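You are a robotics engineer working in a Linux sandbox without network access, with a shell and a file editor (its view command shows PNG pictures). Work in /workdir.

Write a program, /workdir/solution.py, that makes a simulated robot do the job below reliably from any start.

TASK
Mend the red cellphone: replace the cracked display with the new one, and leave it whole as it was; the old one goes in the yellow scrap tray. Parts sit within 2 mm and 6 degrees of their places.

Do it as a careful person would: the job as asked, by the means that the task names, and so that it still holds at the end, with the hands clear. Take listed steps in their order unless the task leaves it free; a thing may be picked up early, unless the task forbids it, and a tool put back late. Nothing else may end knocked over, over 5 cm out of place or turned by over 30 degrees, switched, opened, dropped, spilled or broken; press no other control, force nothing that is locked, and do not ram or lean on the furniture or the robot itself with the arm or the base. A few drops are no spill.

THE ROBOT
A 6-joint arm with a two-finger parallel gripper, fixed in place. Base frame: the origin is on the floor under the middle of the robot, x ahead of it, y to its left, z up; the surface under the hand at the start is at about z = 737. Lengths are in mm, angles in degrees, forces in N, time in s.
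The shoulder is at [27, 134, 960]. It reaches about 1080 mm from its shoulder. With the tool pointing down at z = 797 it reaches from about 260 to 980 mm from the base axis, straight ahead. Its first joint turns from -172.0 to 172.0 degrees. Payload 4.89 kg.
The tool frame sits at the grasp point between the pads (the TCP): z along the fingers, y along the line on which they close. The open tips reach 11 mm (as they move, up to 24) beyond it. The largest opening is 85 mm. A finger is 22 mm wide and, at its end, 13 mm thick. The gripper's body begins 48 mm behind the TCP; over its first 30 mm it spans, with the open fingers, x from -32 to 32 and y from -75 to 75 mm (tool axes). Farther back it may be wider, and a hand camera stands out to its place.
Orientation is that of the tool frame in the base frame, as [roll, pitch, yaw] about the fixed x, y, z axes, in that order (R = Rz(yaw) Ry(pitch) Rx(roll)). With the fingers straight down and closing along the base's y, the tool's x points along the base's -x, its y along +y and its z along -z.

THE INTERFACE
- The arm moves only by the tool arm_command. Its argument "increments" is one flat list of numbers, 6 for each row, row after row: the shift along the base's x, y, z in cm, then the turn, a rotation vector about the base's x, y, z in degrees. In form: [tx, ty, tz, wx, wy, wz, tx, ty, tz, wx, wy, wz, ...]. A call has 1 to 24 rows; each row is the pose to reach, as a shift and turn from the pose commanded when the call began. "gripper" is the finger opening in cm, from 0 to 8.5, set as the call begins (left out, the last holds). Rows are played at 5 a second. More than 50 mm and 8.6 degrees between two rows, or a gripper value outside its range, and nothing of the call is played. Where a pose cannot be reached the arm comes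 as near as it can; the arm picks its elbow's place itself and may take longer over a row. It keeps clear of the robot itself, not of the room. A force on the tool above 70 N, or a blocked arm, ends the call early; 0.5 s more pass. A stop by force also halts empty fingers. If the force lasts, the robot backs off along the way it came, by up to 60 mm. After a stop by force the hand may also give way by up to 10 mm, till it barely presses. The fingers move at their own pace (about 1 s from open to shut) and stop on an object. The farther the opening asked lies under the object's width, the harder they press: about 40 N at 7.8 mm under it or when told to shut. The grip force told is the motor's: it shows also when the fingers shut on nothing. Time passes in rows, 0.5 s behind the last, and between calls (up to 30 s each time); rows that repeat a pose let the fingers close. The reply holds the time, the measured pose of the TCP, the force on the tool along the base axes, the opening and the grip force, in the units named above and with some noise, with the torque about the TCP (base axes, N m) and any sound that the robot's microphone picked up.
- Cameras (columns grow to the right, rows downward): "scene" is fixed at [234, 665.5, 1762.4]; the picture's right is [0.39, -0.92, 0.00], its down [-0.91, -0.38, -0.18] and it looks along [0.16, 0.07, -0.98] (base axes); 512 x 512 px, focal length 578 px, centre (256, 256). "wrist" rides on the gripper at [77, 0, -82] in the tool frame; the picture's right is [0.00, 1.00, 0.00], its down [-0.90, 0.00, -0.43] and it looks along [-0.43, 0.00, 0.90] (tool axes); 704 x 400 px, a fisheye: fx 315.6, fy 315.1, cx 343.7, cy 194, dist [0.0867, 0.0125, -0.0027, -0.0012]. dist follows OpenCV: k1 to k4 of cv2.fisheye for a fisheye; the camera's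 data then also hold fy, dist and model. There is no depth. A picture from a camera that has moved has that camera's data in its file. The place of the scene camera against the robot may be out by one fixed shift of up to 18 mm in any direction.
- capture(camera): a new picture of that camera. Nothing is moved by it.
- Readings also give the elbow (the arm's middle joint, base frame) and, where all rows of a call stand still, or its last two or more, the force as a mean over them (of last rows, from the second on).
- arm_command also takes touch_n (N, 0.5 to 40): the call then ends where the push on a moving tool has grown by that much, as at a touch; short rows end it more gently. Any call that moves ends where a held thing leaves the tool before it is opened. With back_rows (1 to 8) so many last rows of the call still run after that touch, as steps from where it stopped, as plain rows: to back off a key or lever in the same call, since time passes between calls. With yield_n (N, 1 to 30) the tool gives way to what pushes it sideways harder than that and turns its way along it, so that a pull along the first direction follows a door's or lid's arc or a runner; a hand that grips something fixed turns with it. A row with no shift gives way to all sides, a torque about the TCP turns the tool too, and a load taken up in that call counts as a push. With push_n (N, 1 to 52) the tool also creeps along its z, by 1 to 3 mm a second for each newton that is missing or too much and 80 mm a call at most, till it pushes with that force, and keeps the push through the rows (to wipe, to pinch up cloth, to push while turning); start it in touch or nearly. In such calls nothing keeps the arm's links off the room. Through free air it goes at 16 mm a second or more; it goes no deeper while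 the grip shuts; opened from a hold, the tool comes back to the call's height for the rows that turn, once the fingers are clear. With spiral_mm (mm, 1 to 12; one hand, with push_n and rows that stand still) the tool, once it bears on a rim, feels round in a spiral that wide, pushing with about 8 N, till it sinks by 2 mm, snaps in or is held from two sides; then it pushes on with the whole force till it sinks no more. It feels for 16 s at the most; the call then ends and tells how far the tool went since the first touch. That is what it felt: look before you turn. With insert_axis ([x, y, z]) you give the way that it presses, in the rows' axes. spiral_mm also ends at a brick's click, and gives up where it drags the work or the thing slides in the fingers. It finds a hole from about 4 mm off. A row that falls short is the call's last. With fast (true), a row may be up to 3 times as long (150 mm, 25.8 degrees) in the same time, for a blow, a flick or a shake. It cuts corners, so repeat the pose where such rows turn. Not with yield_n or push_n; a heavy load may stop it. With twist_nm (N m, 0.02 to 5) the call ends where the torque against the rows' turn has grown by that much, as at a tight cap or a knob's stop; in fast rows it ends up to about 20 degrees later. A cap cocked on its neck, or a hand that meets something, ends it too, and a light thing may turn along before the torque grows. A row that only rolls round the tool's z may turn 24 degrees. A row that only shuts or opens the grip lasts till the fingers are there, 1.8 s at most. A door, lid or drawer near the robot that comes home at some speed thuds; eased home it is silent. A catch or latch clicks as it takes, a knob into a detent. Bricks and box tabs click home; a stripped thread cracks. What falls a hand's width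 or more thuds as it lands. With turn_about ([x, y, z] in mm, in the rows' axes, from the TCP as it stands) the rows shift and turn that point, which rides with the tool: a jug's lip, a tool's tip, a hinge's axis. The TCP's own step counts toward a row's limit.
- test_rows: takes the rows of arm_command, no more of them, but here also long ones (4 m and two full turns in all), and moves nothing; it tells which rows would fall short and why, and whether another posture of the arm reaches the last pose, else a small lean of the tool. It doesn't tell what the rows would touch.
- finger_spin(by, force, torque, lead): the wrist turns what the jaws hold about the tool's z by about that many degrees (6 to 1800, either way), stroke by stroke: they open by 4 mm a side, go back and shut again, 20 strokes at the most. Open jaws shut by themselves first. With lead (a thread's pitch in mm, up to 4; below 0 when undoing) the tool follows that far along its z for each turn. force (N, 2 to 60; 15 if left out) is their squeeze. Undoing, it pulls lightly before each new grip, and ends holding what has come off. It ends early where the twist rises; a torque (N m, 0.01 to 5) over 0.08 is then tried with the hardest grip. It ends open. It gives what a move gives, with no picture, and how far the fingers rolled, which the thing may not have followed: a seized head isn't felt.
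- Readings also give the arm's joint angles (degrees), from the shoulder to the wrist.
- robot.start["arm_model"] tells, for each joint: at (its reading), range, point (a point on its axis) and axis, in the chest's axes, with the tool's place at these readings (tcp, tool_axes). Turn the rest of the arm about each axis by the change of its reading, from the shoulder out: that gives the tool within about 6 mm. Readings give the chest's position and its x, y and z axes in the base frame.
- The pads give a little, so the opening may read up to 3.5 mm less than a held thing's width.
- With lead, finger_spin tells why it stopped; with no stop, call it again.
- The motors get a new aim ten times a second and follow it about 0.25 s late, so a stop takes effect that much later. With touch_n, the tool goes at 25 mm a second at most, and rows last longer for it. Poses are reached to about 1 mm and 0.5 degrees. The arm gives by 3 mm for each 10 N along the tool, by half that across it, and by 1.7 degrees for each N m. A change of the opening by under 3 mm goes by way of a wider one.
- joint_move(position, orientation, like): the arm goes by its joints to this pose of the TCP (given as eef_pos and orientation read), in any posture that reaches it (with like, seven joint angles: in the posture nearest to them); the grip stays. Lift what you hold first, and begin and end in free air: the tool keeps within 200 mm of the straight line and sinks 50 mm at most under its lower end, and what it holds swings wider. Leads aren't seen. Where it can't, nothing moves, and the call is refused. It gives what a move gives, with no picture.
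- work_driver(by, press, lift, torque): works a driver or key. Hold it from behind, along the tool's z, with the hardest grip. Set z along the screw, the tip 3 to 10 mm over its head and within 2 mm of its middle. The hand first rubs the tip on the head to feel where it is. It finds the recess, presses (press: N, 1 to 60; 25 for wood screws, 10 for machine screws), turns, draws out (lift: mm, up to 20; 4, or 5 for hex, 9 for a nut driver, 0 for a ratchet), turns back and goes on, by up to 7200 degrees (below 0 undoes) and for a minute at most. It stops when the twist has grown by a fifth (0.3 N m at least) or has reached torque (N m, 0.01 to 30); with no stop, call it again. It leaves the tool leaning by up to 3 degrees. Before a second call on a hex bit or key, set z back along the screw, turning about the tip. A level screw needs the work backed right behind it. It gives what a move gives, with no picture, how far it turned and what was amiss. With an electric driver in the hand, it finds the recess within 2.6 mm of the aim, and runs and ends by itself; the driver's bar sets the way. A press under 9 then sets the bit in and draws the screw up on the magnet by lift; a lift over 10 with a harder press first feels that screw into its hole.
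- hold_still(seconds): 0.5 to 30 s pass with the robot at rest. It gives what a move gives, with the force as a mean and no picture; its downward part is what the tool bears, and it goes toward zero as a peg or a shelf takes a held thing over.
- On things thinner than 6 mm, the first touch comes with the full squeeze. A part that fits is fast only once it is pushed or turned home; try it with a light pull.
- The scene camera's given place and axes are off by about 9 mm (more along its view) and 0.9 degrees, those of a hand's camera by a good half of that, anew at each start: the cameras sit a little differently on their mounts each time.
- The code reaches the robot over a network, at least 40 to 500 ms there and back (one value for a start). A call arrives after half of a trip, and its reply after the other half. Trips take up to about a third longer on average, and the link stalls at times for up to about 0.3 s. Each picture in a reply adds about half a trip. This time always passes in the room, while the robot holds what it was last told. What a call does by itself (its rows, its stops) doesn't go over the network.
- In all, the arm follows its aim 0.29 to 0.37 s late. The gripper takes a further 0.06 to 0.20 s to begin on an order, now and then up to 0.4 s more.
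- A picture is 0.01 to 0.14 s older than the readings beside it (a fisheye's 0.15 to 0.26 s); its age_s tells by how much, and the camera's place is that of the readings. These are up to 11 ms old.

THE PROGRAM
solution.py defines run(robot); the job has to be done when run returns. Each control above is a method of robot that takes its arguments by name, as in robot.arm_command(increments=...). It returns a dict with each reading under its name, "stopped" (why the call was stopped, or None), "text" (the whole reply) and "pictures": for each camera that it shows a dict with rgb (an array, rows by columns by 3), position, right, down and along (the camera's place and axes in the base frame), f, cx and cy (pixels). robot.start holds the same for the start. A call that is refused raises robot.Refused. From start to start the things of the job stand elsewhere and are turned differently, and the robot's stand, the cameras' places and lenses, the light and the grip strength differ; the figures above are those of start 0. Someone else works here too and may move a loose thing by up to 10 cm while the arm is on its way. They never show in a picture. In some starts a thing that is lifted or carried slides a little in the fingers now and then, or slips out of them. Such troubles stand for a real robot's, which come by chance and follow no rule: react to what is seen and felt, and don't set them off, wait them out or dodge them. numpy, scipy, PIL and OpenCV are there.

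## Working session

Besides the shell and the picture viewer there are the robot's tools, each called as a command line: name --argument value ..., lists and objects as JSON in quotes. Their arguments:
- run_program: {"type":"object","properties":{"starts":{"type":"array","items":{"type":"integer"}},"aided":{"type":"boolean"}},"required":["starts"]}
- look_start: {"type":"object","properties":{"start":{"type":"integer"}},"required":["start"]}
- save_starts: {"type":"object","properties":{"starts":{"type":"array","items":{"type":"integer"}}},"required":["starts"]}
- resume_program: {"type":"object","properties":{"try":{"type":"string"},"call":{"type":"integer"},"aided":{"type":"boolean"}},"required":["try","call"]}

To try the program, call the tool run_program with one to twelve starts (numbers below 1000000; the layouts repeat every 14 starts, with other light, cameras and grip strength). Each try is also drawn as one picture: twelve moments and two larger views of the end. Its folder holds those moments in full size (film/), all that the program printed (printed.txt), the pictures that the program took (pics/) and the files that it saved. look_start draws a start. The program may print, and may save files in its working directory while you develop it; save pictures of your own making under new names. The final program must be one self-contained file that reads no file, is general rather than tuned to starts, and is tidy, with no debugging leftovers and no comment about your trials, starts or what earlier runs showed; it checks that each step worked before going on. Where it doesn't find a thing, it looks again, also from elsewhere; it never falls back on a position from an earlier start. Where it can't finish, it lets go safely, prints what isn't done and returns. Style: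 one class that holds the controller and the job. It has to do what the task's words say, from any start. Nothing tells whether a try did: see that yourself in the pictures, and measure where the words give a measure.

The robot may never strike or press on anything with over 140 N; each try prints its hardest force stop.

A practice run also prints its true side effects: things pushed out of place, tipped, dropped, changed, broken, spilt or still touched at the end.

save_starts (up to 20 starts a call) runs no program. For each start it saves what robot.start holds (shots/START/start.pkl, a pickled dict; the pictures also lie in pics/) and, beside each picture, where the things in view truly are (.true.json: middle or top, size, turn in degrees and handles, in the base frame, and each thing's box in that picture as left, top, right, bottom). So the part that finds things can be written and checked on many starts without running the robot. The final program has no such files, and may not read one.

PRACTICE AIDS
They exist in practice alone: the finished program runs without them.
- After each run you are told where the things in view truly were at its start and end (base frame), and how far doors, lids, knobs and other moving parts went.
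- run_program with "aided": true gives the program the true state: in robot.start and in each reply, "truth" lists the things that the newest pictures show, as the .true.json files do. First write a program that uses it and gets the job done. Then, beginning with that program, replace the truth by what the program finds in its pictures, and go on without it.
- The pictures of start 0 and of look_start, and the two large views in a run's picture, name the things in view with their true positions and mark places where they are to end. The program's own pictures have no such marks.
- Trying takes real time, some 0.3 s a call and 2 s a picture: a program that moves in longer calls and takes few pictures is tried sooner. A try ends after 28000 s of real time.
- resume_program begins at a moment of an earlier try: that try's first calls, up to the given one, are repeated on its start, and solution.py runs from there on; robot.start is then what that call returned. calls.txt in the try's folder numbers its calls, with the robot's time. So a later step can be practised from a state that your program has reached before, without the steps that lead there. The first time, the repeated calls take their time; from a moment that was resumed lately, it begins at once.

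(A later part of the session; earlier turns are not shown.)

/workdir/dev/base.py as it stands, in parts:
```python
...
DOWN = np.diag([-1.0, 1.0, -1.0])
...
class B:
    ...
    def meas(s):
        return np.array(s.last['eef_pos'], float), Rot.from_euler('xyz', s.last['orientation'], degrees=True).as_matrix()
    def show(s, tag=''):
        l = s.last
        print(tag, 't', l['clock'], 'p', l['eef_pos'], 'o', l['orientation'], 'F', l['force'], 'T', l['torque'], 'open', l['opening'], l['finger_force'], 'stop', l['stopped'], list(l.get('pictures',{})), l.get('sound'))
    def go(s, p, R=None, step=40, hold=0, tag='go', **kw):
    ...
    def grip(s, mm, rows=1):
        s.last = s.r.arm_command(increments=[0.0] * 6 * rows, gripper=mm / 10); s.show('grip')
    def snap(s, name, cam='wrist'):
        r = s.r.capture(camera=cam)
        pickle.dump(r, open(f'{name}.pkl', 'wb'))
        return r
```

run_program --starts '[0]' --aided true

```text
start 0: the program ran to its end; ended at 27 s after 20 calls; force stops 0; side effects: none; picture: runs/002_start0/film.png
truly, at the start (base frame, mm): keypad middle [323.0, 700.0, 762.0], turned -90.0 degrees; new display middle [278.0, 832.0, 743.0], turned -77.0 degrees; cellphone body middle [350.0, 700.0, 756.0], turned -90.0 degrees; display bezel middle [375.0, 700.0, 761.0], turned -90.0 degrees; red front shell middle [350.0, 700.0, 762.0], turned -90.0 degrees; cracked display middle [375.0, 700.0, 761.0], turned -90.0 degrees; scrap top [452.0, 572.0, 741.0], turned -85.0 degrees; orange cloth middle [349.0, 309.0, 749.0]; yellow neck ring middle [552.0, 193.0, 740.0], turned -90.0 degrees; mist pump middle [555.0, 115.0, 749.0], turned 174.0 degrees; pink cloth middle [534.0, 363.0, 752.0]; purple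 bottle middle [552.0, 25.0, 787.0], turned -90.0 degrees; leaflet middle [724.0, 25.0, 868.0], turned -90.0 degrees
truly, at the end (base frame, mm): keypad middle [323.0, 700.0, 762.0], turned -90.0 degrees; new display middle [278.0, 832.0, 743.0], turned -77.0 degrees; display bezel middle [375.0, 700.0, 761.0], turned -90.0 degrees; red front shell middle [350.0, 700.0, 762.0], turned -90.0 degrees; cracked display middle [375.0, 700.0, 761.0], turned -90.0 degrees; scrap top [452.0, 572.0, 741.0], turned -85.0 degrees; yellow scrap tray middle [452.0, 572.0, 749.0], turned -85.0 degrees; leaflet middle [765.0, 693.0, 868.0], turned -91.0 degrees; pink cloth middle [534.0, 363.0, 752.0]
go t 3.8 p [348.0, 702.0, 951.9] o [180.0, 0.0, -180.0] F [0.2, 0.3, 0.5] T [-0.01, 0.04, 0.0] open 85.1 0.1 stop None [] None
clock: 3.8
eef_pos: [348.0, 702.0, 951.9]
orientation: [180.0, 0.0, -180.0]
force: [0.2, 0.3, 0.5]
mean force: [-0.12, 0.67, -0.02]
torque: [-0.01, 0.04, 0.0]
opening: 85.1
finger_force: 0.1
joint angles: [57.5, 38.9, 0.0, 65.3, 104.2, 90.0, 57.5]
elbow: [198.3, 230.3, 1288.1]
joints allow a turn about the tool's z of: [110.0, -230.0]
chest position: [-0.2, -0.1, 959.8]
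chest axes: [[1.0, 0.0, 0.0], [0.0, 1.0, 0.0], [0.0, 0.0, 1.0]]
dict_keys(['stopped', 'text', 'clock', 'eef_pos', 'orientation', 'force', 'mean force', 'torque', 'opening', 'finger_force', 'joint angles', 'elbow', "joints allow a turn about the tool's z of", 'chest position', 'chest axes', 'truth', 'pictures'])
taken
go t 5.6 p [348.5, 701.6, 850.1] o [180.0, 0.0, -180.0] F [-0.8, 0.1, 0.4] T [0.03, -0.04, -0.01] open 85.1 0.0 stop None [] None
go t 7.2 p [348.8, 701.0, 799.0] o [180.0, 0.0, -180.0] F [0.1, 0.7, 0.1] T [0.0, -0.02, 0.0] open 85.1 0.1 stop None [] None
go t 8.8 p [399.3, 701.1, 789.8] o [180.0, 0.0, -180.0] F [0.3, 0.0, 0.1] T [-0.01, 0.02, 0.02] open 85.1 0.1 stop None [] None
go t 12.6 p [349.2, 699.9, 800.0] o [179.9, 0.2, -90.2] F [-0.3, -0.1, 0.3] T [-0.03, 0.0, 0.02] open 85.1 0.1 stop None [] None
go t 14.5 p [349.6, 730.3, 799.1] o [179.8, 24.8, -90.1] F [-0.1, -0.5, 0.2] T [0.02, 0.02, -0.05] open 85.1 0.2 stop None [] None
go t 18.5 p [350.0, 699.4, 849.9] o [-179.9, -0.2, -180.0] F [-0.6, 0.0, 0.3] T [-0.01, 0.02, -0.01] open 85.1 0.0 stop None [] None
go t 20.4 p [299.6, 833.4, 800.7] o [-179.9, -0.2, -180.0] F [0.2, 0.3, 0.3] T [0.01, -0.02, -0.01] open 85.1 0.1 stop None [] None
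go t 22.0 p [301.1, 831.1, 851.7] o [-179.9, -0.2, -180.0] F [0.3, 0.4, 1.1] T [-0.04, 0.02, -0.03] open 85.1 0.0 stop None [] None
go t 24.9 p [599.0, 701.0, 897.6] o [-179.9, -0.2, -180.0] F [-0.1, 0.3, 0.3] T [-0.05, 0.0, -0.05] open 85.1 0.0 stop None [] None
go t 27.1 p [519.8, 699.7, 929.0] o [-179.9, 35.0, 179.8] F [0.6, -0.3, 0.0] T [0.01, 0.0, 0.02] open 85.1 0.1 stop None [] None
```

```bash
cd /workdir; ls -R runs/002_start0; cat runs/002_start0/calls.txt | cut -c1-150; python3 -c "
from PIL import Image
import pickle
W=Image.new('RGB',(704*3,400*3))
for i in range(9):
    W.paste(Image.fromarray(pickle.load(open(f'runs/002_start0/a{i}.pkl','rb'))['pictures']['wrist']['rgb']),((i%3)*704,(i//3)*400))
W.save('/tmp/a.png')"
```

```text
runs/002_start0:
a0.pkl
a1.pkl
a2.pkl
a3.pkl
a4.pkl
a5.pkl
a6.pkl
a7.pkl
a8.pkl
calls.txt
film
film.png
pics
printed.txt
solution.py

runs/002_start0/film:
00_0s.png
01_0s.png
02_6s.png
03_6s.png
04_13s.png
05_13s.png
06_19s.png
07_19s.png
08_25s.png
09_25s.png
10_27s.png
11_27s.png

runs/002_start0/pics:
000_scene.json
000_scene.png
000_wrist.json
000_wrist.png
002_wrist.json
002_wrist.png
005_wrist.json
005_wrist.png
007_wrist.json
007_wrist.png
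009_wrist.json
009_wrist.png
012_wrist.json
012_wrist.png
014_wrist.json
014_wrist.png
018_wrist.json
018_wrist.png
022_wrist.json
022_wrist.png
024_wrist.json
024_wrist.png
1 3.8 s arm_command
2 3.8 s capture
3 5.6 s arm_command
4 5.6 s capture
5 7.2 s arm_command
6 7.2 s capture
7 8.8 s arm_command
8 8.8 s capture
9 12.6 s arm_command
10 12.6 s capture
11 14.5 s arm_command
12 14.6 s capture
13 18.5 s arm_command
14 20.4 s arm_command
15 20.4 s capture
16 22.0 s arm_command
17 24.9 s arm_command
18 24.9 s capture
19 27.1 s arm_command
20 27.1 s capture
```

View /tmp/a.png

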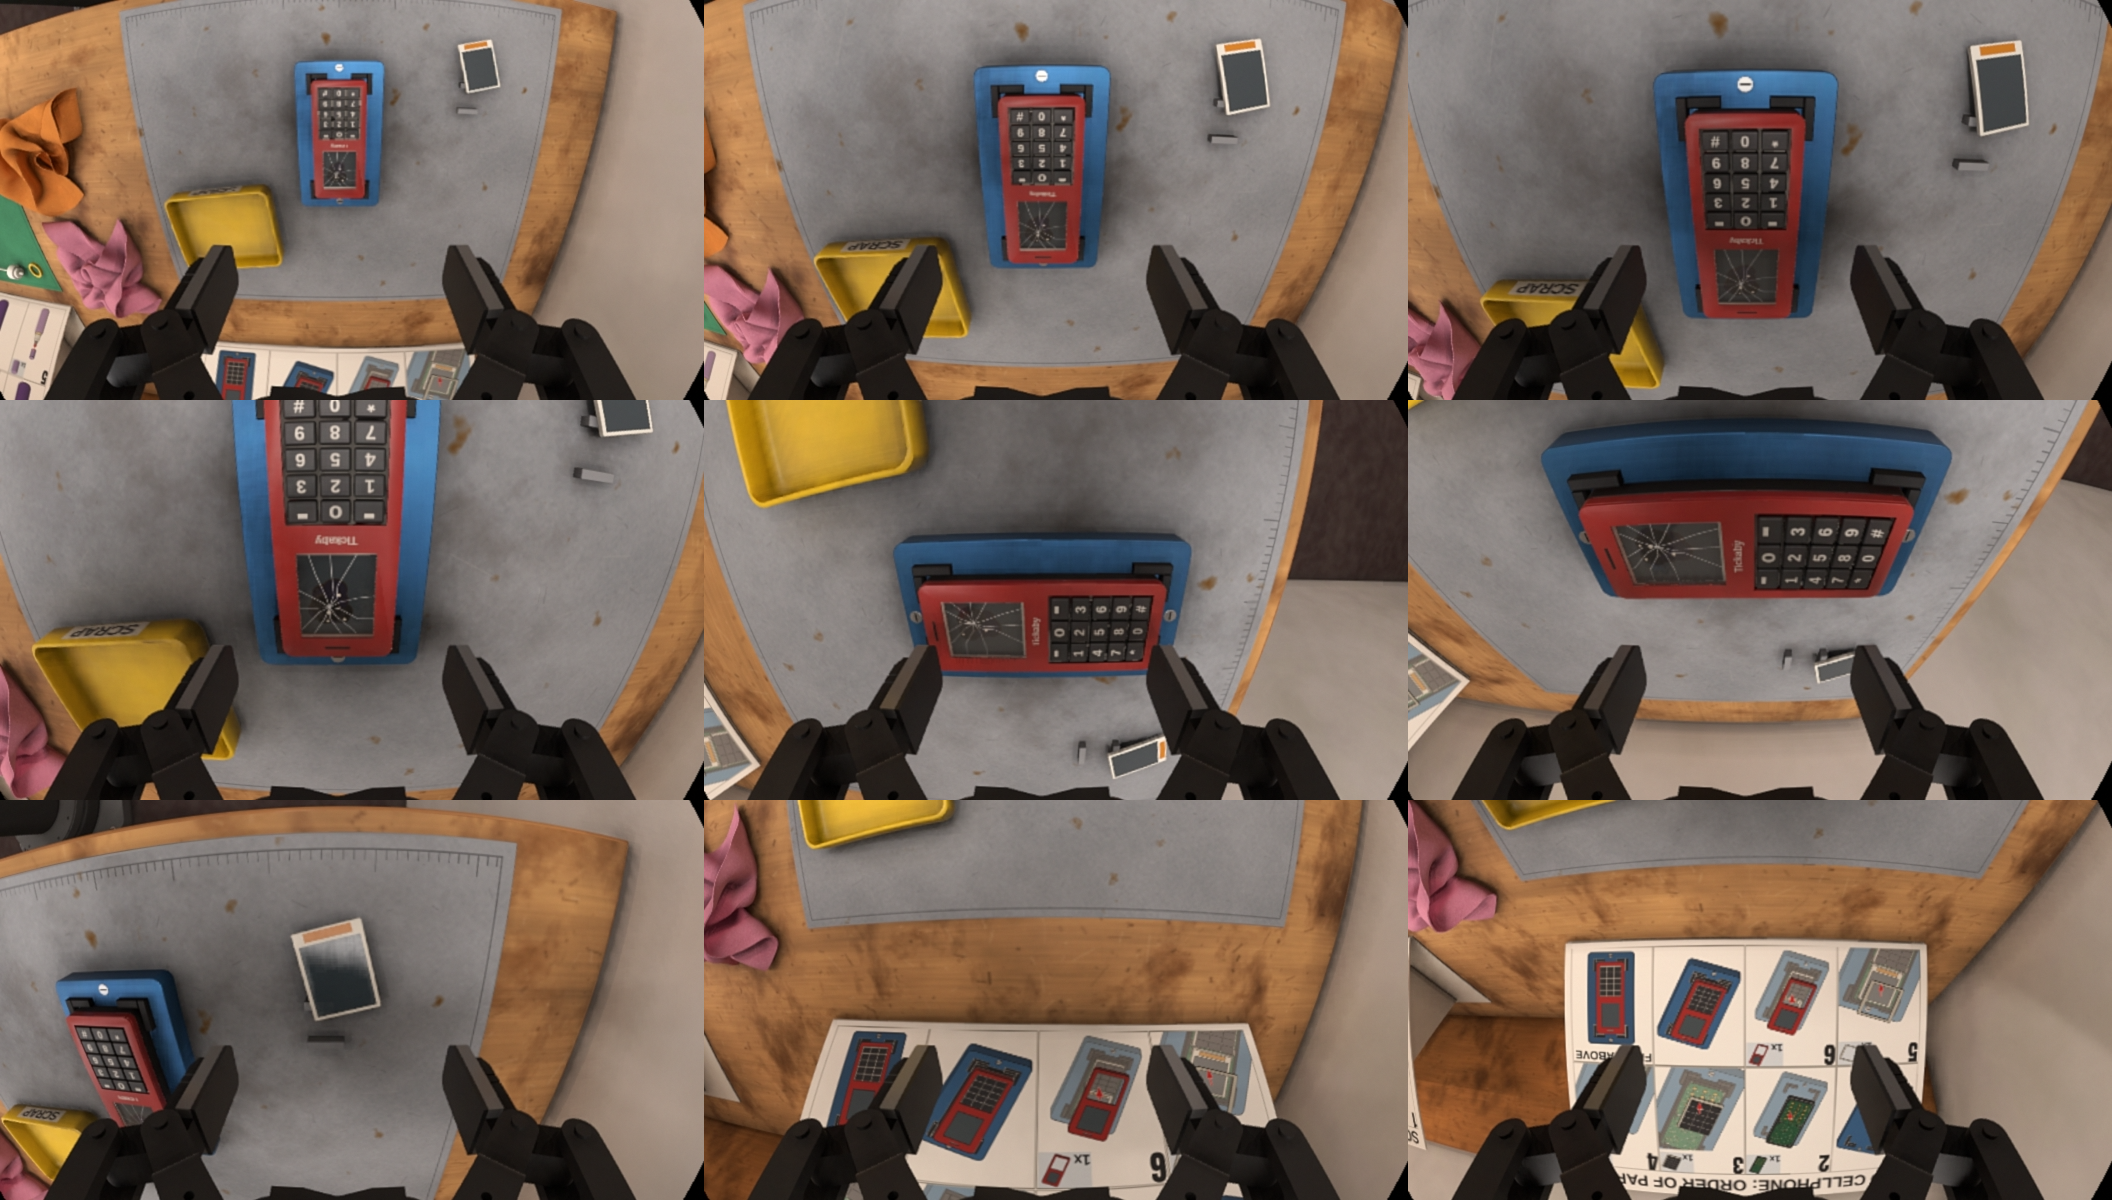

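View /workdir/runs/002_start0/film.png

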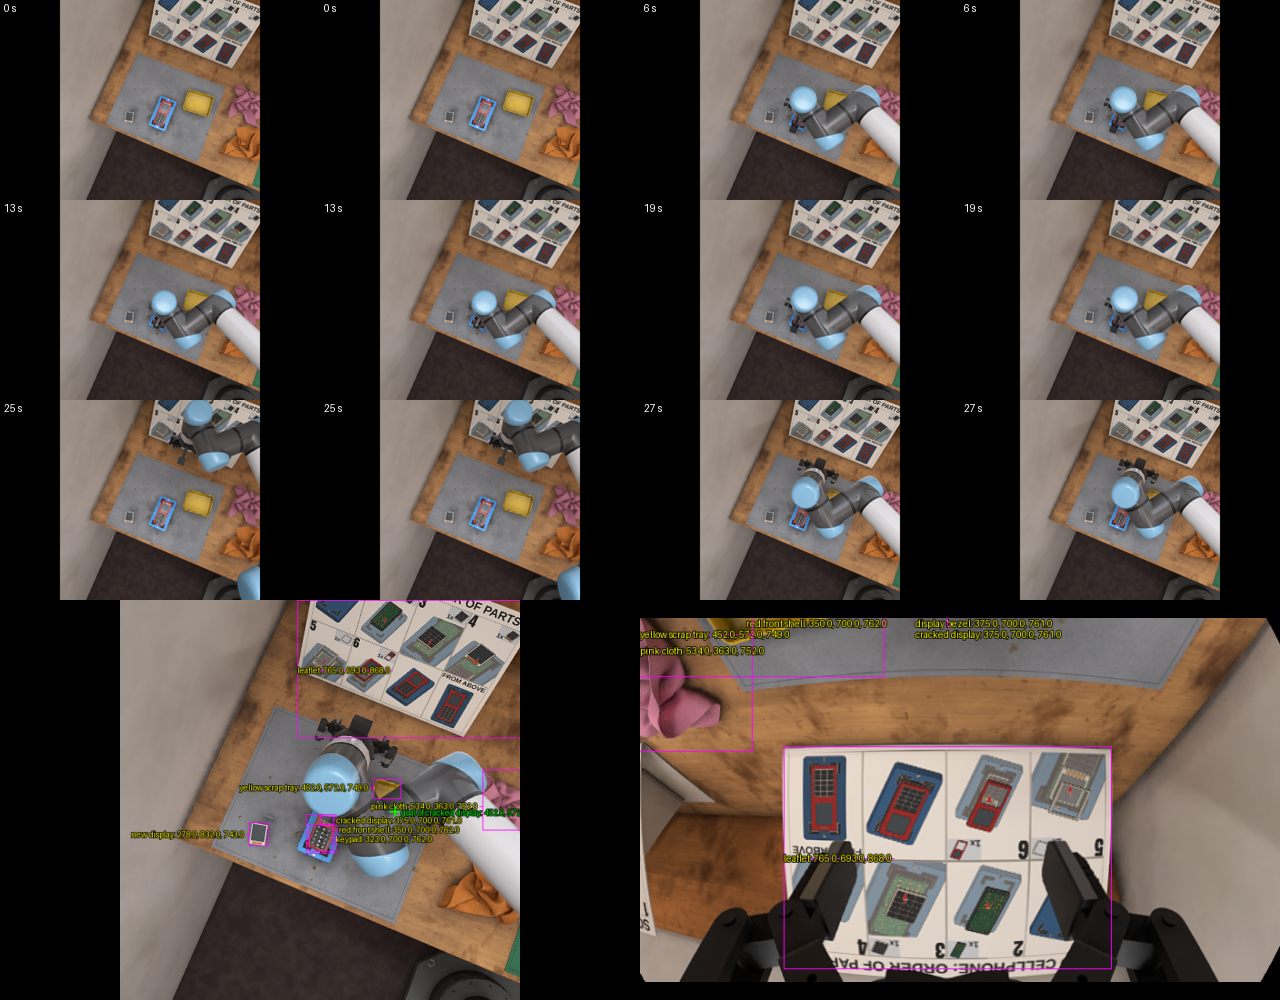

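```bash
cd /workdir; python3 -c "
from PIL import Image
import pickle
def L(i): return Image.fromarray(pickle.load(open(f'runs/002_start0/a{i}.pkl','rb'))['pictures']['wrist']['rgb'])
W=Image.new('RGB',(1800,1500))
W.paste(L(5).crop((120,0,570,220)).resize((1800,880),Image.BICUBIC),(0,0))
W.paste(L(3).crop((230,120,450,275)).resize((880,620),Image.BICUBIC),(0,880))
W.paste(L(6).crop((230,105,450,260)).resize((880,620),Image.BICUBIC),(900,880))
W.save('/tmp/a.png')
L(8).crop((150,130,530,400)).rotate(180).resize((1520,1080),Image.BICUBIC).save('/tmp/b.png')
print(pickle.load(open(f'runs/002_start0/a3.pkl','rb')).keys())
"
```

```text
dict_keys(['stopped', 'text', 'taken', 'truth', 'pictures'])
```

View /tmp/a.png

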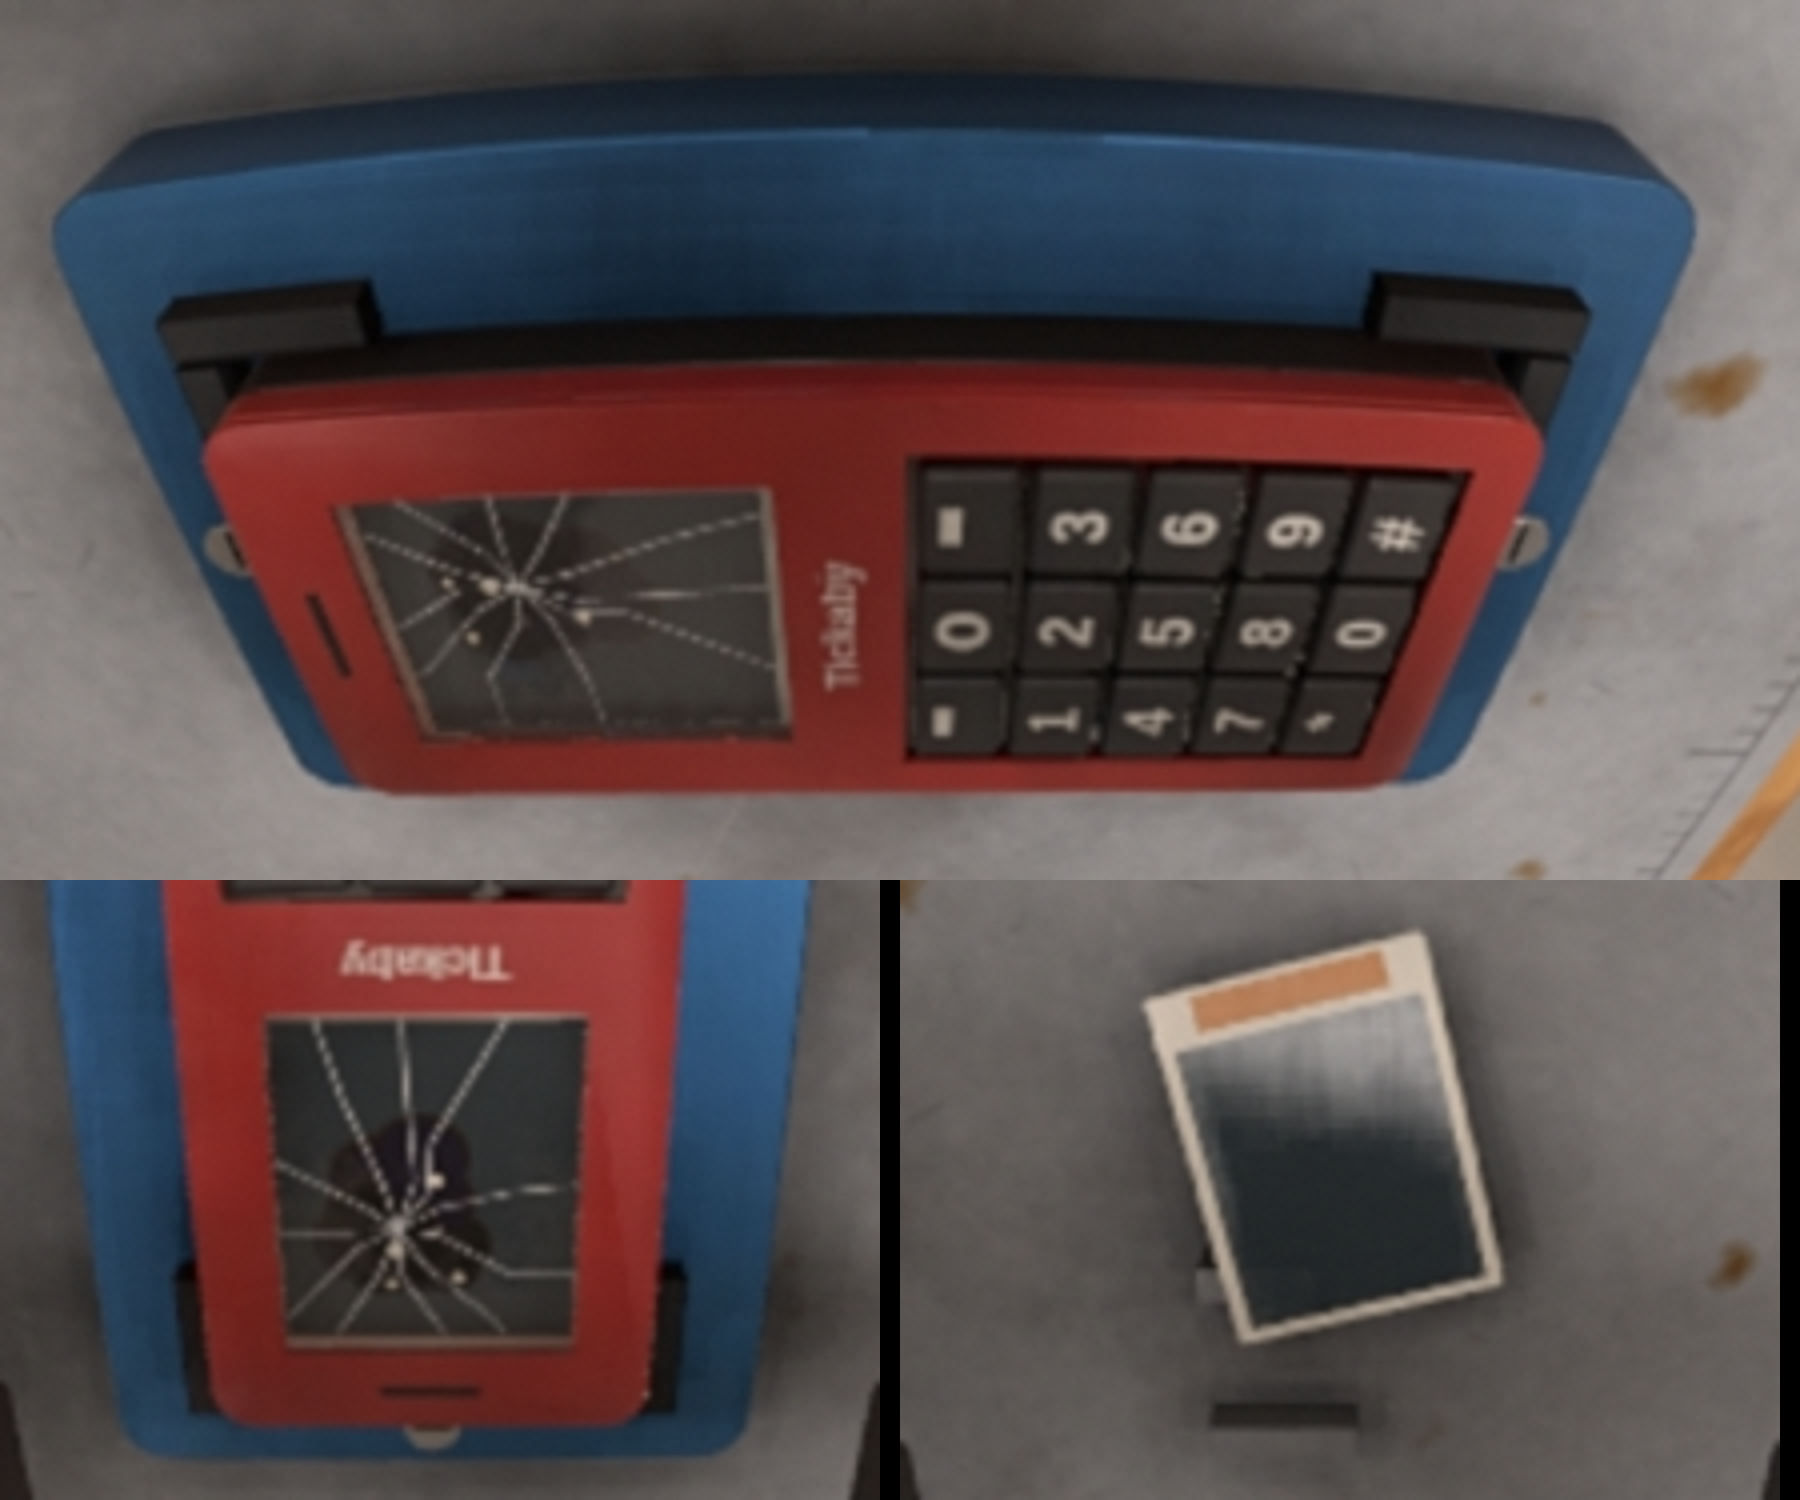

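View /tmp/b.png

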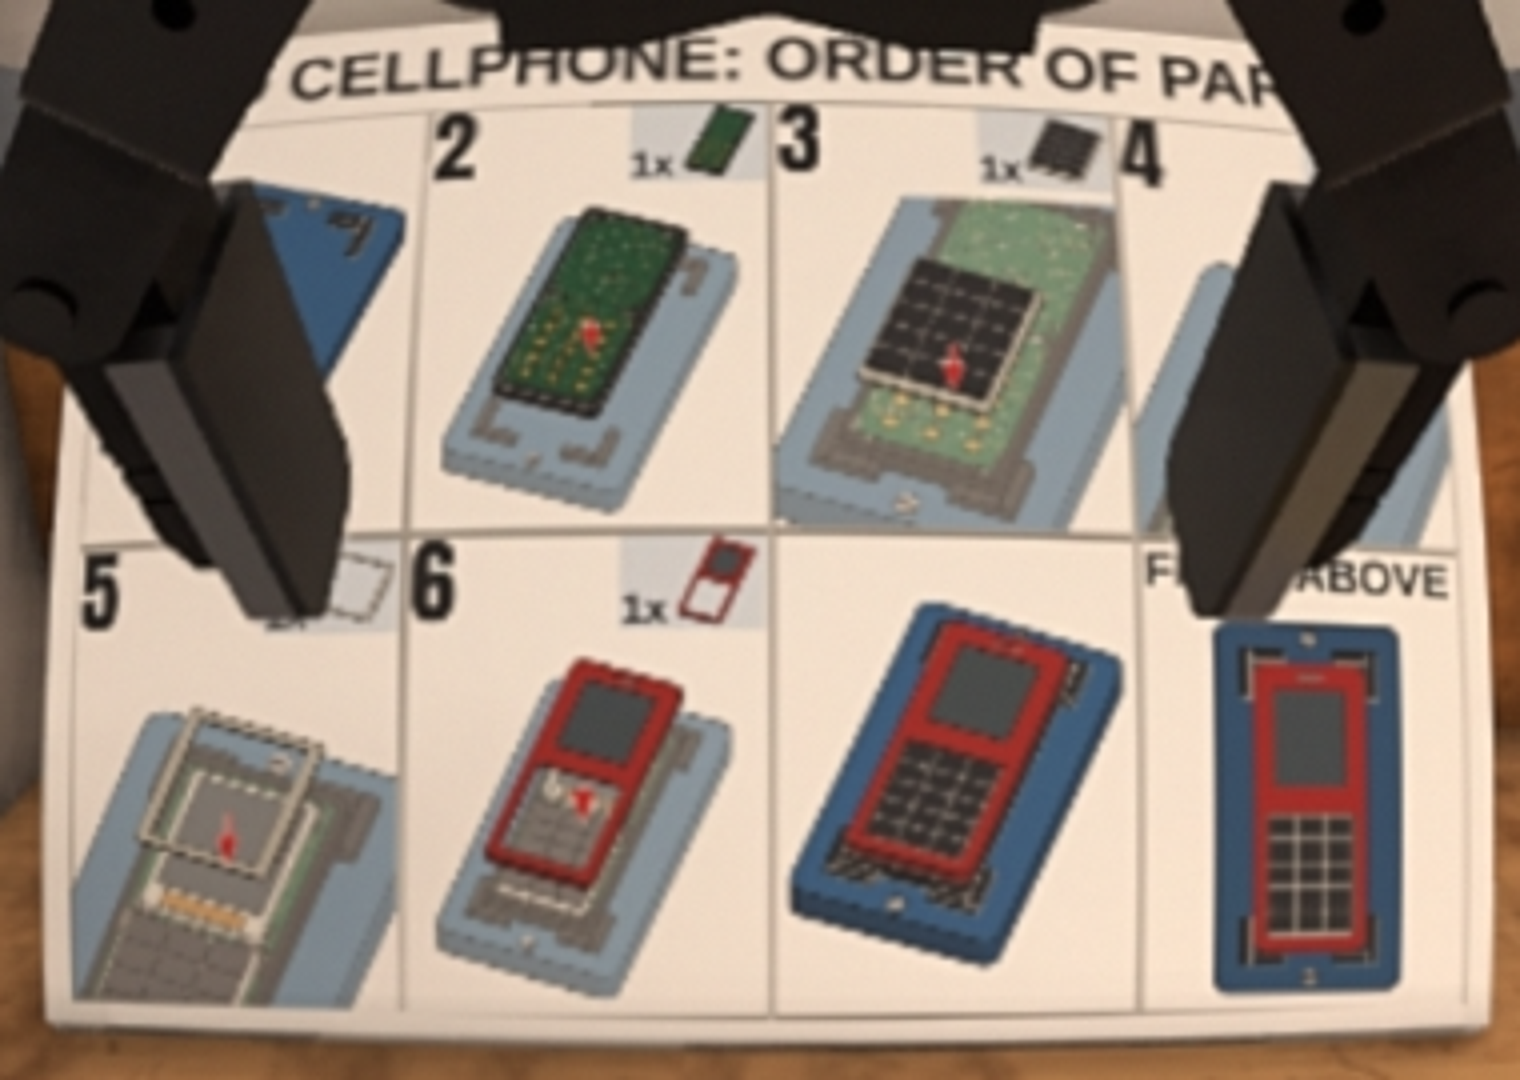

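```bash
cd /workdir; cat dev/base.py > solution.py; cat >> solution.py <<'EOF'
def run(robot):
    b = B(robot)
    b.go([470,800,900], DOWN, hold=2)
    for i in range(4): b.last=robot.hold_still(seconds=1); b.show('hold')
    b.go([470,800,775], DOWN, hold=2)
    for i in range(3): b.last=robot.hold_still(seconds=1); b.show('hold')
    for i in range(3): b.go(b.p)
    for i in range(4): b.go(b.p+[0.5,0,0],hold=1)
    for i in range(6): b.go(b.p-[0.5,0,0],hold=1)
    for o in (85,70,56,48,42,38,35,20,0):
        b.go([470,800,770], DOWN, hold=1)
        b.grip(o)
        b.snap(f'o{o}')
        b.go([470,800,742], step=1.5, touch_n=2, tag='touch')
        print(b.last['text'] if o==85 else '')
        b.last=robot.hold_still(seconds=1); b.show('hold'); print(b.last['mean force'])
        b.go(b.p+[0,0,1],hold=3); print(b.last['mean force'])
    b.go([470,800,800], DOWN, hold=1)
EOF
```

```text
(no output)
```

run_program --starts '[0]' --aided true

```text
start 0: the program ran to its end; ended at 107 s after 77 calls; force stops 0; side effects: none; picture: runs/003_start0/film.png
truly, at the start (base frame, mm): keypad middle [323.0, 700.0, 762.0], turned -90.0 degrees; new display middle [278.0, 832.0, 743.0], turned -77.0 degrees; cellphone body middle [350.0, 700.0, 756.0], turned -90.0 degrees; display bezel middle [375.0, 700.0, 761.0], turned -90.0 degrees; red front shell middle [350.0, 700.0, 762.0], turned -90.0 degrees; cracked display middle [375.0, 700.0, 761.0], turned -90.0 degrees; scrap top [452.0, 572.0, 741.0], turned -85.0 degrees; orange cloth middle [349.0, 309.0, 749.0]; yellow neck ring middle [552.0, 193.0, 740.0], turned -90.0 degrees; mist pump middle [555.0, 115.0, 749.0], turned 174.0 degrees; pink cloth middle [534.0, 363.0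, 752.0]; purple bottle middle [552.0, 25.0, 787.0], turned -90.0 degrees; leaflet middle [724.0, 25.0, 868.0], turned -90.0 degrees
truly, at the end (base frame, mm): keypad middle [323.0, 700.0, 762.0], turned -90.0 degrees; new display middle [278.0, 832.0, 743.0], turned -77.0 degrees; cellphone body middle [350.0, 700.0, 756.0], turned -90.0 degrees; display bezel middle [375.0, 700.0, 761.0], turned -90.0 degrees; red front shell middle [350.0, 700.0, 762.0], turned -90.0 degrees; cracked display middle [375.0, 700.0, 761.0], turned -90.0 degrees; scrap top [452.0, 572.0, 741.0], turned -85.0 degrees; yellow scrap tray middle [452.0, 572.0, 749.0], turned -85.0 degrees; leaflet middle [765.0, 693.0, 868.0], turned -91.0 degrees; pink cloth middle [534.0, 363.0, 752.0]
769.3] o [179.9, 0.0, -180.0] F [-0.8, -0.7, 0.8] T [0.01, -0.01, 0.01] open 35.5 0.1 stop None [] None
touch t 86.9 p [469.8, 800.6, 760.1] o [180.0, 0.0, -180.0] F [0.2, 0.7, 0.8] T [0.01, -0.01, 0.03] open 35.5 0.0 stop stopped in row 10: the force on the tool changed by as much as was asked; the commanded pose now lies on the row's line, as far along as the tool got [] None

hold t 88.5 p [469.7, 800.6, 760.1] o [180.0, 0.0, -180.0] F [-0.7, 0.2, -0.7] T [-0.02, 0.04, 0.0] open 35.5 0.1 stop None [] None
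[0.24, -0.2, 0.08]
go t 90.0 p [469.3, 801.5, 760.2] o [180.0, 0.0, -180.0] F [0.5, 1.0, 0.1] T [0.01, 0.01, 0.0] open 35.5 0.0 stop None [] None
[-0.1, 0.32, 0.11]
go t 91.1 p [470.4, 801.1, 769.2] o [179.9, 0.0, -180.0] F [-0.2, 1.1, 0.3] T [0.01, -0.01, 0.01] open 35.5 0.1 stop None [] None
grip t 92.4 p [470.4, 801.1, 769.2] o [179.9, 0.0, -180.0] F [0.3, 0.3, 0.8] T [0.03, -0.01, -0.02] open 19.9 0.1 stop None [] None
touch t 94.4 p [469.6, 799.6, 761.2] o [180.0, 0.0, -180.0] F [0.4, 0.3, 1.2] T [0.02, 0.02, 0.01] open 19.9 0.1 stop stopped in row 7: the force on the tool changed by as much as was asked; the commanded pose now lies on the row's line, as far along as the tool got [] None

hold t 96.0 p [469.6, 799.6, 761.2] o [179.9, 0.0, -180.0] F [-0.1, 0.4, 1.5] T [0.01, -0.01, -0.02] open 19.9 0.0 stop None [] None
[-0.11, 0.07, 0.22]
go t 97.5 p [470.5, 800.3, 761.4] o [179.9, 0.0, -180.0] F [-1.0, 0.5, -0.2] T [0.0, -0.02, -0.01] open 19.9 0.0 stop None [] None
[0.26, -0.11, -0.14]
go t 98.6 p [471.1, 801.6, 769.4] o [180.0, 0.0, -180.0] F [0.3, -0.7, 0.3] T [-0.01, 0.01, -0.02] open 19.9 0.1 stop None [] None
grip t 99.9 p [471.1, 801.6, 769.4] o [180.0, 0.0, -180.0] F [-0.3, -0.1, 0.6] T [0.01, -0.01, 0.0] open 0.0 32.5 stop None [] None
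touch t 102.4 p [469.9, 800.1, 760.7] o [180.0, 0.0, -180.0] F [0.6, 0.8, 0.0] T [-0.01, 0.01, -0.03] open 0.0 32.0 stop stopped in row 9: the force on the tool changed by as much as was asked; the commanded pose now lies on the row's line, as far along as the tool got [] None

hold t 103.9 p [469.8, 800.1, 760.7] o [180.0, 0.0, -180.0] F [-0.4, 0.7, -0.2] T [0.0, 0.0, -0.02] open 0.0 32.2 stop None [] None
[0.16, 0.12, 0.31]
go t 105.4 p [470.3, 799.0, 761.9] o [180.0, 0.0, -180.0] F [-0.3, 0.0, -0.2] T [0.05, -0.04, 0.03] open 0.0 32.2 stop None [] None
[-0.04, -0.09, 0.22]
go t 106.5 p [471.1, 800.1, 802.5] o [179.9, 0.0, -180.0] F [-0.1, 0.1, -0.1] T [-0.01, 0.02, 0.02] open 0.0 32.1 stop None [] None
```

```bash
cd /workdir; cut -c1-150 runs/003_start0/printed.txt
```

```text
go t 4.2 p [468.6, 803.9, 899.9] o [180.0, 0.0, -180.0] F [0.2, 0.3, 0.5] T [-0.01, 0.04, 0.0] open 85.1 0.1 stop None [] None
hold t 5.7 p [468.7, 803.8, 900.1] o [180.0, 0.0, -180.0] F [-0.2, 0.9, -0.6] T [0.02, 0.0, 0.0] open 85.1 0.1 stop None [] None
hold t 7.3 p [468.7, 803.8, 900.1] o [180.0, 0.0, -180.0] F [0.1, 0.4, -0.4] T [-0.04, -0.01, 0.0] open 85.1 0.0 stop None [] None
hold t 8.8 p [468.7, 803.8, 900.1] o [180.0, 0.0, -180.0] F [-0.2, 0.2, 0.7] T [-0.03, -0.01, 0.01] open 85.1 0.0 stop None [] None
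hold t 10.3 p [468.7, 803.8, 900.1] o [180.0, 0.0, -180.0] F [0.2, 0.1, 0.7] T [0.01, 0.0, -0.02] open 85.1 0.0 stop None [] None
go t 12.2 p [469.1, 800.3, 774.3] o [180.0, 0.0, -180.0] F [-0.7, 0.0, -0.5] T [-0.01, 0.0, 0.0] open 85.1 0.0 stop None [] None
hold t 13.8 p [469.1, 800.3, 774.4] o [180.0, 0.0, -180.0] F [-0.3, -0.1, 0.3] T [0.02, 0.02, -0.02] open 85.1 0.0 stop None [] None
hold t 15.3 p [469.1, 800.3, 774.4] o [180.0, 0.0, -180.0] F [-1.1, 0.0, 0.4] T [0.02, 0.0, 0.03] open 85.1 0.0 stop None [] None
hold t 16.9 p [469.1, 800.3, 774.4] o [180.0, 0.0, -180.0] F [-0.2, 0.4, -0.3] T [0.01, -0.02, -0.03] open 85.1 0.0 stop None [] None
go t 17.8 p [469.1, 800.3, 774.4] o [180.0, 0.0, -180.0] F [0.6, 0.6, -0.4] T [0.01, 0.0, 0.01] open 85.1 0.1 stop None [] None
go t 18.7 p [469.1, 800.3, 774.4] o [180.0, 0.0, -180.0] F [0.3, -0.3, -1.0] T [-0.01, 0.0, -0.02] open 85.1 0.0 stop None [] None
go t 19.6 p [469.1, 800.3, 774.4] o [180.0, 0.0, -180.0] F [-0.5, 0.3, 0.2] T [0.04, 0.0, 0.01] open 85.1 0.1 stop None [] None
go t 20.7 p [469.8, 800.6, 774.4] o [180.0, 0.0, -180.0] F [-0.4, -0.3, -0.1] T [0.01, 0.02, -0.01] open 85.1 0.0 stop None [] None
go t 21.8 p [470.7, 800.3, 774.5] o [180.0, 0.0, -180.0] F [0.4, 0.6, -0.3] T [0.02, -0.01, -0.01] open 85.1 0.0 stop None [] None
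go t 22.9 p [470.7, 800.4, 774.5] o [180.0, 0.0, -180.0] F [-0.3, -0.1, 0.2] T [0.01, 0.01, 0.01] open 85.1 0.0 stop None [] None
go t 24.0 p [471.5, 800.7, 774.3] o [180.0, 0.0, -180.0] F [-0.1, -0.9, -0.2] T [0.01, 0.01, -0.05] open 85.1 0.1 stop None [] None
go t 25.1 p [471.5, 800.8, 774.3] o [180.0, 0.0, -180.0] F [-0.4, -0.5, -1.2] T [-0.01, 0.01, 0.02] open 85.1 0.2 stop None [] None
go t 26.2 p [471.1, 799.5, 774.5] o [180.0, 0.0, -180.0] F [-1.0, 0.5, -0.7] T [0.0, 0.0, 0.0] open 85.1 0.0 stop None [] None
go t 27.3 p [469.7, 800.0, 774.6] o [180.0, 0.0, -180.0] F [0.7, -0.4, -0.1] T [-0.05, 0.0, -0.05] open 85.1 0.0 stop None [] None
go t 28.4 p [469.8, 799.8, 775.5] o [180.0, 0.0, -180.0] F [0.1, -0.5, -0.3] T [-0.02, -0.01, 0.01] open 85.1 0.0 stop None [] None
go t 29.5 p [468.7, 799.4, 774.6] o [180.0, 0.0, -180.0] F [-0.3, 0.0, -0.3] T [0.02, -0.01, 0.01] open 85.1 0.0 stop None [] None
go t 30.6 p [468.6, 799.5, 775.2] o [180.0, 0.0, -180.0] F [0.4, -0.5, 0.1] T [0.0, 0.01, -0.02] open 85.1 0.0 stop None [] None
go t 31.7 p [470.3, 800.4, 770.4] o [180.0, 0.0, -180.0] F [0.5, -0.4, -0.9] T [-0.03, 0.01, 0.03] open 85.1 0.1 stop None [] None
grip t 32.6 p [470.2, 800.4, 770.4] o [180.0, 0.0, -180.0] F [-0.1, 0.6, 0.5] T [0.0, 0.0, 0.03] open 85.1 0.1 stop None [] None
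touch t 36.7 p [469.9, 799.8, 747.8] o [180.0, 0.0, -180.0] F [-0.3, 0.4, 0.3] T [-0.03, -0.01, -0.02] open 85.1 0.5 stop stopped in row 17: the force
clock: 36.7
eef_pos: [469.9, 799.8, 747.8]
orientation: [180.0, 0.0, -180.0]
force: [-0.3, 0.4, 0.3]
torque: [-0.03, -0.01, -0.02]
opening: 85.1
finger_force: 0.5
joint angles: [54.3, 73.5, 0.0, 29.9, 103.4, 90.0, 54.3]
elbow: [292.2, 334.6, 1080.5]
joints allow a turn about the tool's z of: [120.0, -230.0]
chest position: [-0.2, -0.1, 959.8]
chest axes: [[1.0, 0.0, 0.0], [0.0, 1.0, 0.0], [0.0, 0.0, 1.0]]
stopped in row 17: the force on the tool changed by as much as was asked; the commanded pose now lies on the row's line, as far along as the tool got
hold t 38.2 p [469.9, 799.8, 747.8] o [180.0, 0.0, -180.0] F [0.3, -0.9, -0.9] T [-0.01, 0.0, -0.01] open 85.1 0.4 stop None [] None
[0.04, 0.08, 0.14]
go t 39.7 p [469.8, 800.0, 748.8] o [180.0, 0.0, -180.0] F [0.7, -0.1, 0.4] T [0.02, 0.0, 0.02] open 85.1 0.1 stop None [] None
[-0.2, 0.34, -0.16]
go t 40.8 p [470.7, 799.4, 770.9] o [180.0, 0.0, -180.0] F [-0.2, 0.2, 0.0] T [-0.02, 0.02, 0.01] open 85.1 0.0 stop None [] None
grip t 42.1 p [470.6, 799.4, 770.8] o [180.0, 0.0, -180.0] F [-0.3, -1.1, 0.9] T [0.04, -0.02, -0.01] open 70.2 0.1 stop None [] None
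touch t 45.6 p [470.3, 800.0, 753.2] o [180.0, 0.0, -180.0] F [-0.1, -0.7, 0.2] T [0.0, 0.01, 0.01] open 70.2 0.0 stop stopped in row 14: the force on

hold t 47.1 p [470.3, 800.0, 753.2] o [180.0, 0.0, -180.0] F [0.4, 0.7, 0.6] T [0.02, 0.0, -0.01] open 70.2 0.0 stop None [] None
[0.23, 0.04, 0.21]
go t 48.6 p [470.3, 800.0, 753.2] o [180.0, 0.0, -180.0] F [0.9, 0.6, 0.2] T [0.02, -0.03, 0.01] open 70.2 0.0 stop None [] None
[-0.22, 0.0, 0.24]
go t 49.7 p [469.2, 800.5, 770.1] o [180.0, 0.0, -180.0] F [-0.1, -0.9, -1.2] T [-0.04, 0.03, 0.0] open 70.2 0.1 stop None [] None
grip t 51.0 p [469.2, 800.5, 770.1] o [180.0, 0.0, -180.0] F [0.6, 0.1, 0.2] T [-0.02, 0.02, 0.02] open 56.4 0.0 stop None [] None
touch t 54.0 p [468.9, 800.7, 756.8] o [180.0, 0.0, -180.0] F [0.5, 0.0, 0.2] T [0.02, -0.04, 0.02] open 56.4 0.4 stop stopped in row 12: the force on

hold t 55.5 p [468.9, 800.7, 756.8] o [180.0, 0.0, -180.0] F [-0.9, 0.1, 0.2] T [0.01, -0.03, 0.03] open 56.4 0.0 stop None [] None
[0.03, 0.01, 0.02]
go t 57.0 p [469.1, 800.7, 757.9] o [180.0, 0.0, -180.0] F [0.2, 0.6, 0.4] T [-0.02, -0.02, -0.02] open 56.4 0.1 stop None [] None
[0.03, 0.32, 0.28]
go t 58.1 p [471.3, 799.9, 768.5] o [180.0, 0.0, -180.0] F [0.9, -1.0, -1.4] T [-0.02, 0.01, -0.02] open 56.4 0.0 stop None [] None
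grip t 59.2 p [471.3, 800.0, 768.6] o [180.0, 0.0, -180.0] F [0.2, 0.2, -0.4] T [-0.01, 0.02, 0.05] open 48.4 0.2 stop None [] None
touch t 61.8 p [470.7, 799.2, 758.2] o [180.0, 0.0, -180.0] F [-0.4, -1.1, 0.2] T [-0.05, -0.02, 0.0] open 48.4 0.4 stop stopped in row 10: the force 

hold t 63.4 p [470.7, 799.3, 758.3] o [180.0, 0.0, -180.0] F [-0.1, 0.8, 0.7] T [0.0, -0.02, 0.04] open 48.4 0.1 stop None [] None
[0.17, 0.01, 0.25]
go t 64.9 p [471.0, 798.5, 759.4] o [180.0, 0.0, -180.0] F [-0.1, -0.4, 0.4] T [0.03, 0.02, 0.03] open 48.4 0.1 stop None [] None
[0.13, -0.13, -0.14]
go t 66.0 p [469.5, 799.1, 770.4] o [180.0, 0.0, -180.0] F [-0.3, 0.0, 0.0] T [0.0, -0.03, 0.0] open 48.4 0.0 stop None [] None
grip t 67.3 p [469.5, 799.1, 770.4] o [180.0, 0.0, -180.0] F [0.4, -0.6, -0.5] T [0.04, -0.02, 0.0] open 42.6 0.0 stop None [] None
touch t 70.0 p [470.1, 800.1, 759.1] o [180.0, 0.0, -180.0] F [0.2, 0.4, 0.2] T [0.02, 0.02, -0.01] open 42.6 0.1 stop stopped in row 10: the force on

hold t 71.6 p [470.0, 800.2, 759.2] o [180.0, 0.0, -180.0] F [0.2, 0.7, 0.8] T [0.0, 0.01, -0.01] open 42.6 0.1 stop None [] None
[0.28, -0.03, 0.13]
go t 73.1 p [471.0, 800.7, 760.1] o [180.0, 0.0, -180.0] F [-1.1, 0.4, -0.1] T [-0.01, -0.02, 0.0] open 42.6 0.1 stop None [] None
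[0.08, -0.12, 0.24]
go t 74.2 p [471.3, 799.6, 770.5] o [180.0, 0.0, -180.0] F [1.1, 0.2, 0.2] T [0.04, 0.0, 0.01] open 42.6 0.0 stop None [] None
grip t 75.9 p [471.0, 799.6, 770.4] o [180.0, 0.0, -180.0] F [-0.2, 0.5, -0.4] T [-0.01, 0.0, -0.02] open 38.6 0.0 stop None [] None
touch t 78.6 p [470.5, 799.6, 759.6] o [180.0, 0.0, -180.0] F [-0.5, -0.1, 0.2] T [-0.03, -0.02, 0.01] open 38.6 0.1 stop stopped in row 10: the force

hold t 80.2 p [470.5, 799.6, 759.7] o [180.0, 0.0, -180.0] F [-0.1, 0.3, 1.0] T [0.03, -0.01, 0.0] open 38.6 0.1 stop None [] None
[-0.1, 0.21, 0.02]
go t 81.7 p [470.6, 799.2, 760.2] o [180.0, 0.0, -180.0] F [-0.1, 0.5, -1.0] T [-0.01, 0.0, -0.04] open 38.6 0.1 stop None [] None
[-0.16, 0.06, -0.08]
go t 82.8 p [470.1, 800.0, 769.3] o [179.9, 0.0, -180.0] F [-0.1, 0.0, 0.2] T [0.01, 0.02, 0.02] open 38.6 0.0 stop None [] None
grip t 84.3 p [470.1, 800.0, 769.3] o [179.9, 0.0, -180.0] F [-0.8, -0.7, 0.8] T [0.01, -0.01, 0.01] open 35.5 0.1 stop None [] None
touch t 86.9 p [469.8, 800.6, 760.1] o [180.0, 0.0, -180.0] F [0.2, 0.7, 0.8] T [0.01, -0.01, 0.03] open 35.5 0.0 stop stopped in row 10: the force on

hold t 88.5 p [469.7, 800.6, 760.1] o [180.0, 0.0, -180.0] F [-0.7, 0.2, -0.7] T [-0.02, 0.04, 0.0] open 35.5 0.1 stop None [] None
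[0.24, -0.2, 0.08]
go t 90.0 p [469.3, 801.5, 760.2] o [180.0, 0.0, -180.0] F [0.5, 1.0, 0.1] T [0.01, 0.01, 0.0] open 35.5 0.0 stop None [] None
[-0.1, 0.32, 0.11]
go t 91.1 p [470.4, 801.1, 769.2] o [179.9, 0.0, -180.0] F [-0.2, 1.1, 0.3] T [0.01, -0.01, 0.01] open 35.5 0.1 stop None [] None
grip t 92.4 p [470.4, 801.1, 769.2] o [179.9, 0.0, -180.0] F [0.3, 0.3, 0.8] T [0.03, -0.01, -0.02] open 19.9 0.1 stop None [] None
touch t 94.4 p [469.6, 799.6, 761.2] o [180.0, 0.0, -180.0] F [0.4, 0.3, 1.2] T [0.02, 0.02, 0.01] open 19.9 0.1 stop stopped in row 7: the force on t

hold t 96.0 p [469.6, 799.6, 761.2] o [179.9, 0.0, -180.0] F [-0.1, 0.4, 1.5] T [0.01, -0.01, -0.02] open 19.9 0.0 stop None [] None
[-0.11, 0.07, 0.22]
go t 97.5 p [470.5, 800.3, 761.4] o [179.9, 0.0, -180.0] F [-1.0, 0.5, -0.2] T [0.0, -0.02, -0.01] open 19.9 0.0 stop None [] None
[0.26, -0.11, -0.14]
go t 98.6 p [471.1, 801.6, 769.4] o [180.0, 0.0, -180.0] F [0.3, -0.7, 0.3] T [-0.01, 0.01, -0.02] open 19.9 0.1 stop None [] None
grip t 99.9 p [471.1, 801.6, 769.4] o [180.0, 0.0, -180.0] F [-0.3, -0.1, 0.6] T [0.01, -0.01, 0.0] open 0.0 32.5 stop None [] None
touch t 102.4 p [469.9, 800.1, 760.7] o [180.0, 0.0, -180.0] F [0.6, 0.8, 0.0] T [-0.01, 0.01, -0.03] open 0.0 32.0 stop stopped in row 9: the force o

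hold t 103.9 p [469.8, 800.1, 760.7] o [180.0, 0.0, -180.0] F [-0.4, 0.7, -0.2] T [0.0, 0.0, -0.02] open 0.0 32.2 stop None [] None
[0.16, 0.12, 0.31]
go t 105.4 p [470.3, 799.0, 761.9] o [180.0, 0.0, -180.0] F [-0.3, 0.0, -0.2] T [0.05, -0.04, 0.03] open 0.0 32.2 stop None [] None
[-0.04, -0.09, 0.22]
go t 106.5 p [471.1, 800.1, 802.5] o [179.9, 0.0, -180.0] F [-0.1, 0.1, -0.1] T [-0.01, 0.02, 0.02] open 0.0 32.1 stop None [] None
```

```bash
cd /workdir; cat >> dev/base.py <<'EOF'
    def fine(s, p, R=None, tol=0.3, tries=8):
        p = np.array(p, float); R = s.R if R is None else R
        s.go(p, R, hold=1)
        for i in range(tries):
            e = p - s.meas()[0]
            if np.abs(e).max() < tol: break
            s.go(s.p + 0.7 * e, hold=1, tag='  fine')
    def truth(s, *names):
        r = s.r.capture(camera='wrist')
        for t in r['truth']['things'] if isinstance(r['truth'], dict) else r['truth']:
            if any(n in t['name'] for n in ('display','shell','keypad','body')): print('    ', {k: v for k, v in t.items() if k in ('name','centre','yaw','tilt','foot_top_z')})
        return r
def reach(o): return float(np.interp(o, [0,20,35.5,38.6,42.6,48.4,56.4,70.2,85.1], [23.7,24.2,23.1,22.65,22.15,21.3,19.8,16.2,10.8]))
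EOF
cat dev/base.py > solution.py; cat >> solution.py <<'EOF'
def run(robot):
    b = B(robot)
    b.go([350,700,900], DOWN, hold=1, gripper=5.8)
    b.go([350,700,800], DOWN, hold=1)
    b.fine([350,700,761.8+reach(47)])
    b.truth()
    b.grip(40,3); b.truth()
    for i in range(8):
        b.go(b.p+[0,0,1],hold=2); print(b.last['text'].split('\n')[-1], b.last.get('mean force'))
    b.truth()
    b.go(b.p+[0,0,30],step=10,hold=2); b.truth()
    b.go([350,830+0,830],step=20,hold=2); b.truth()
EOF
```

```text
(no output)
```

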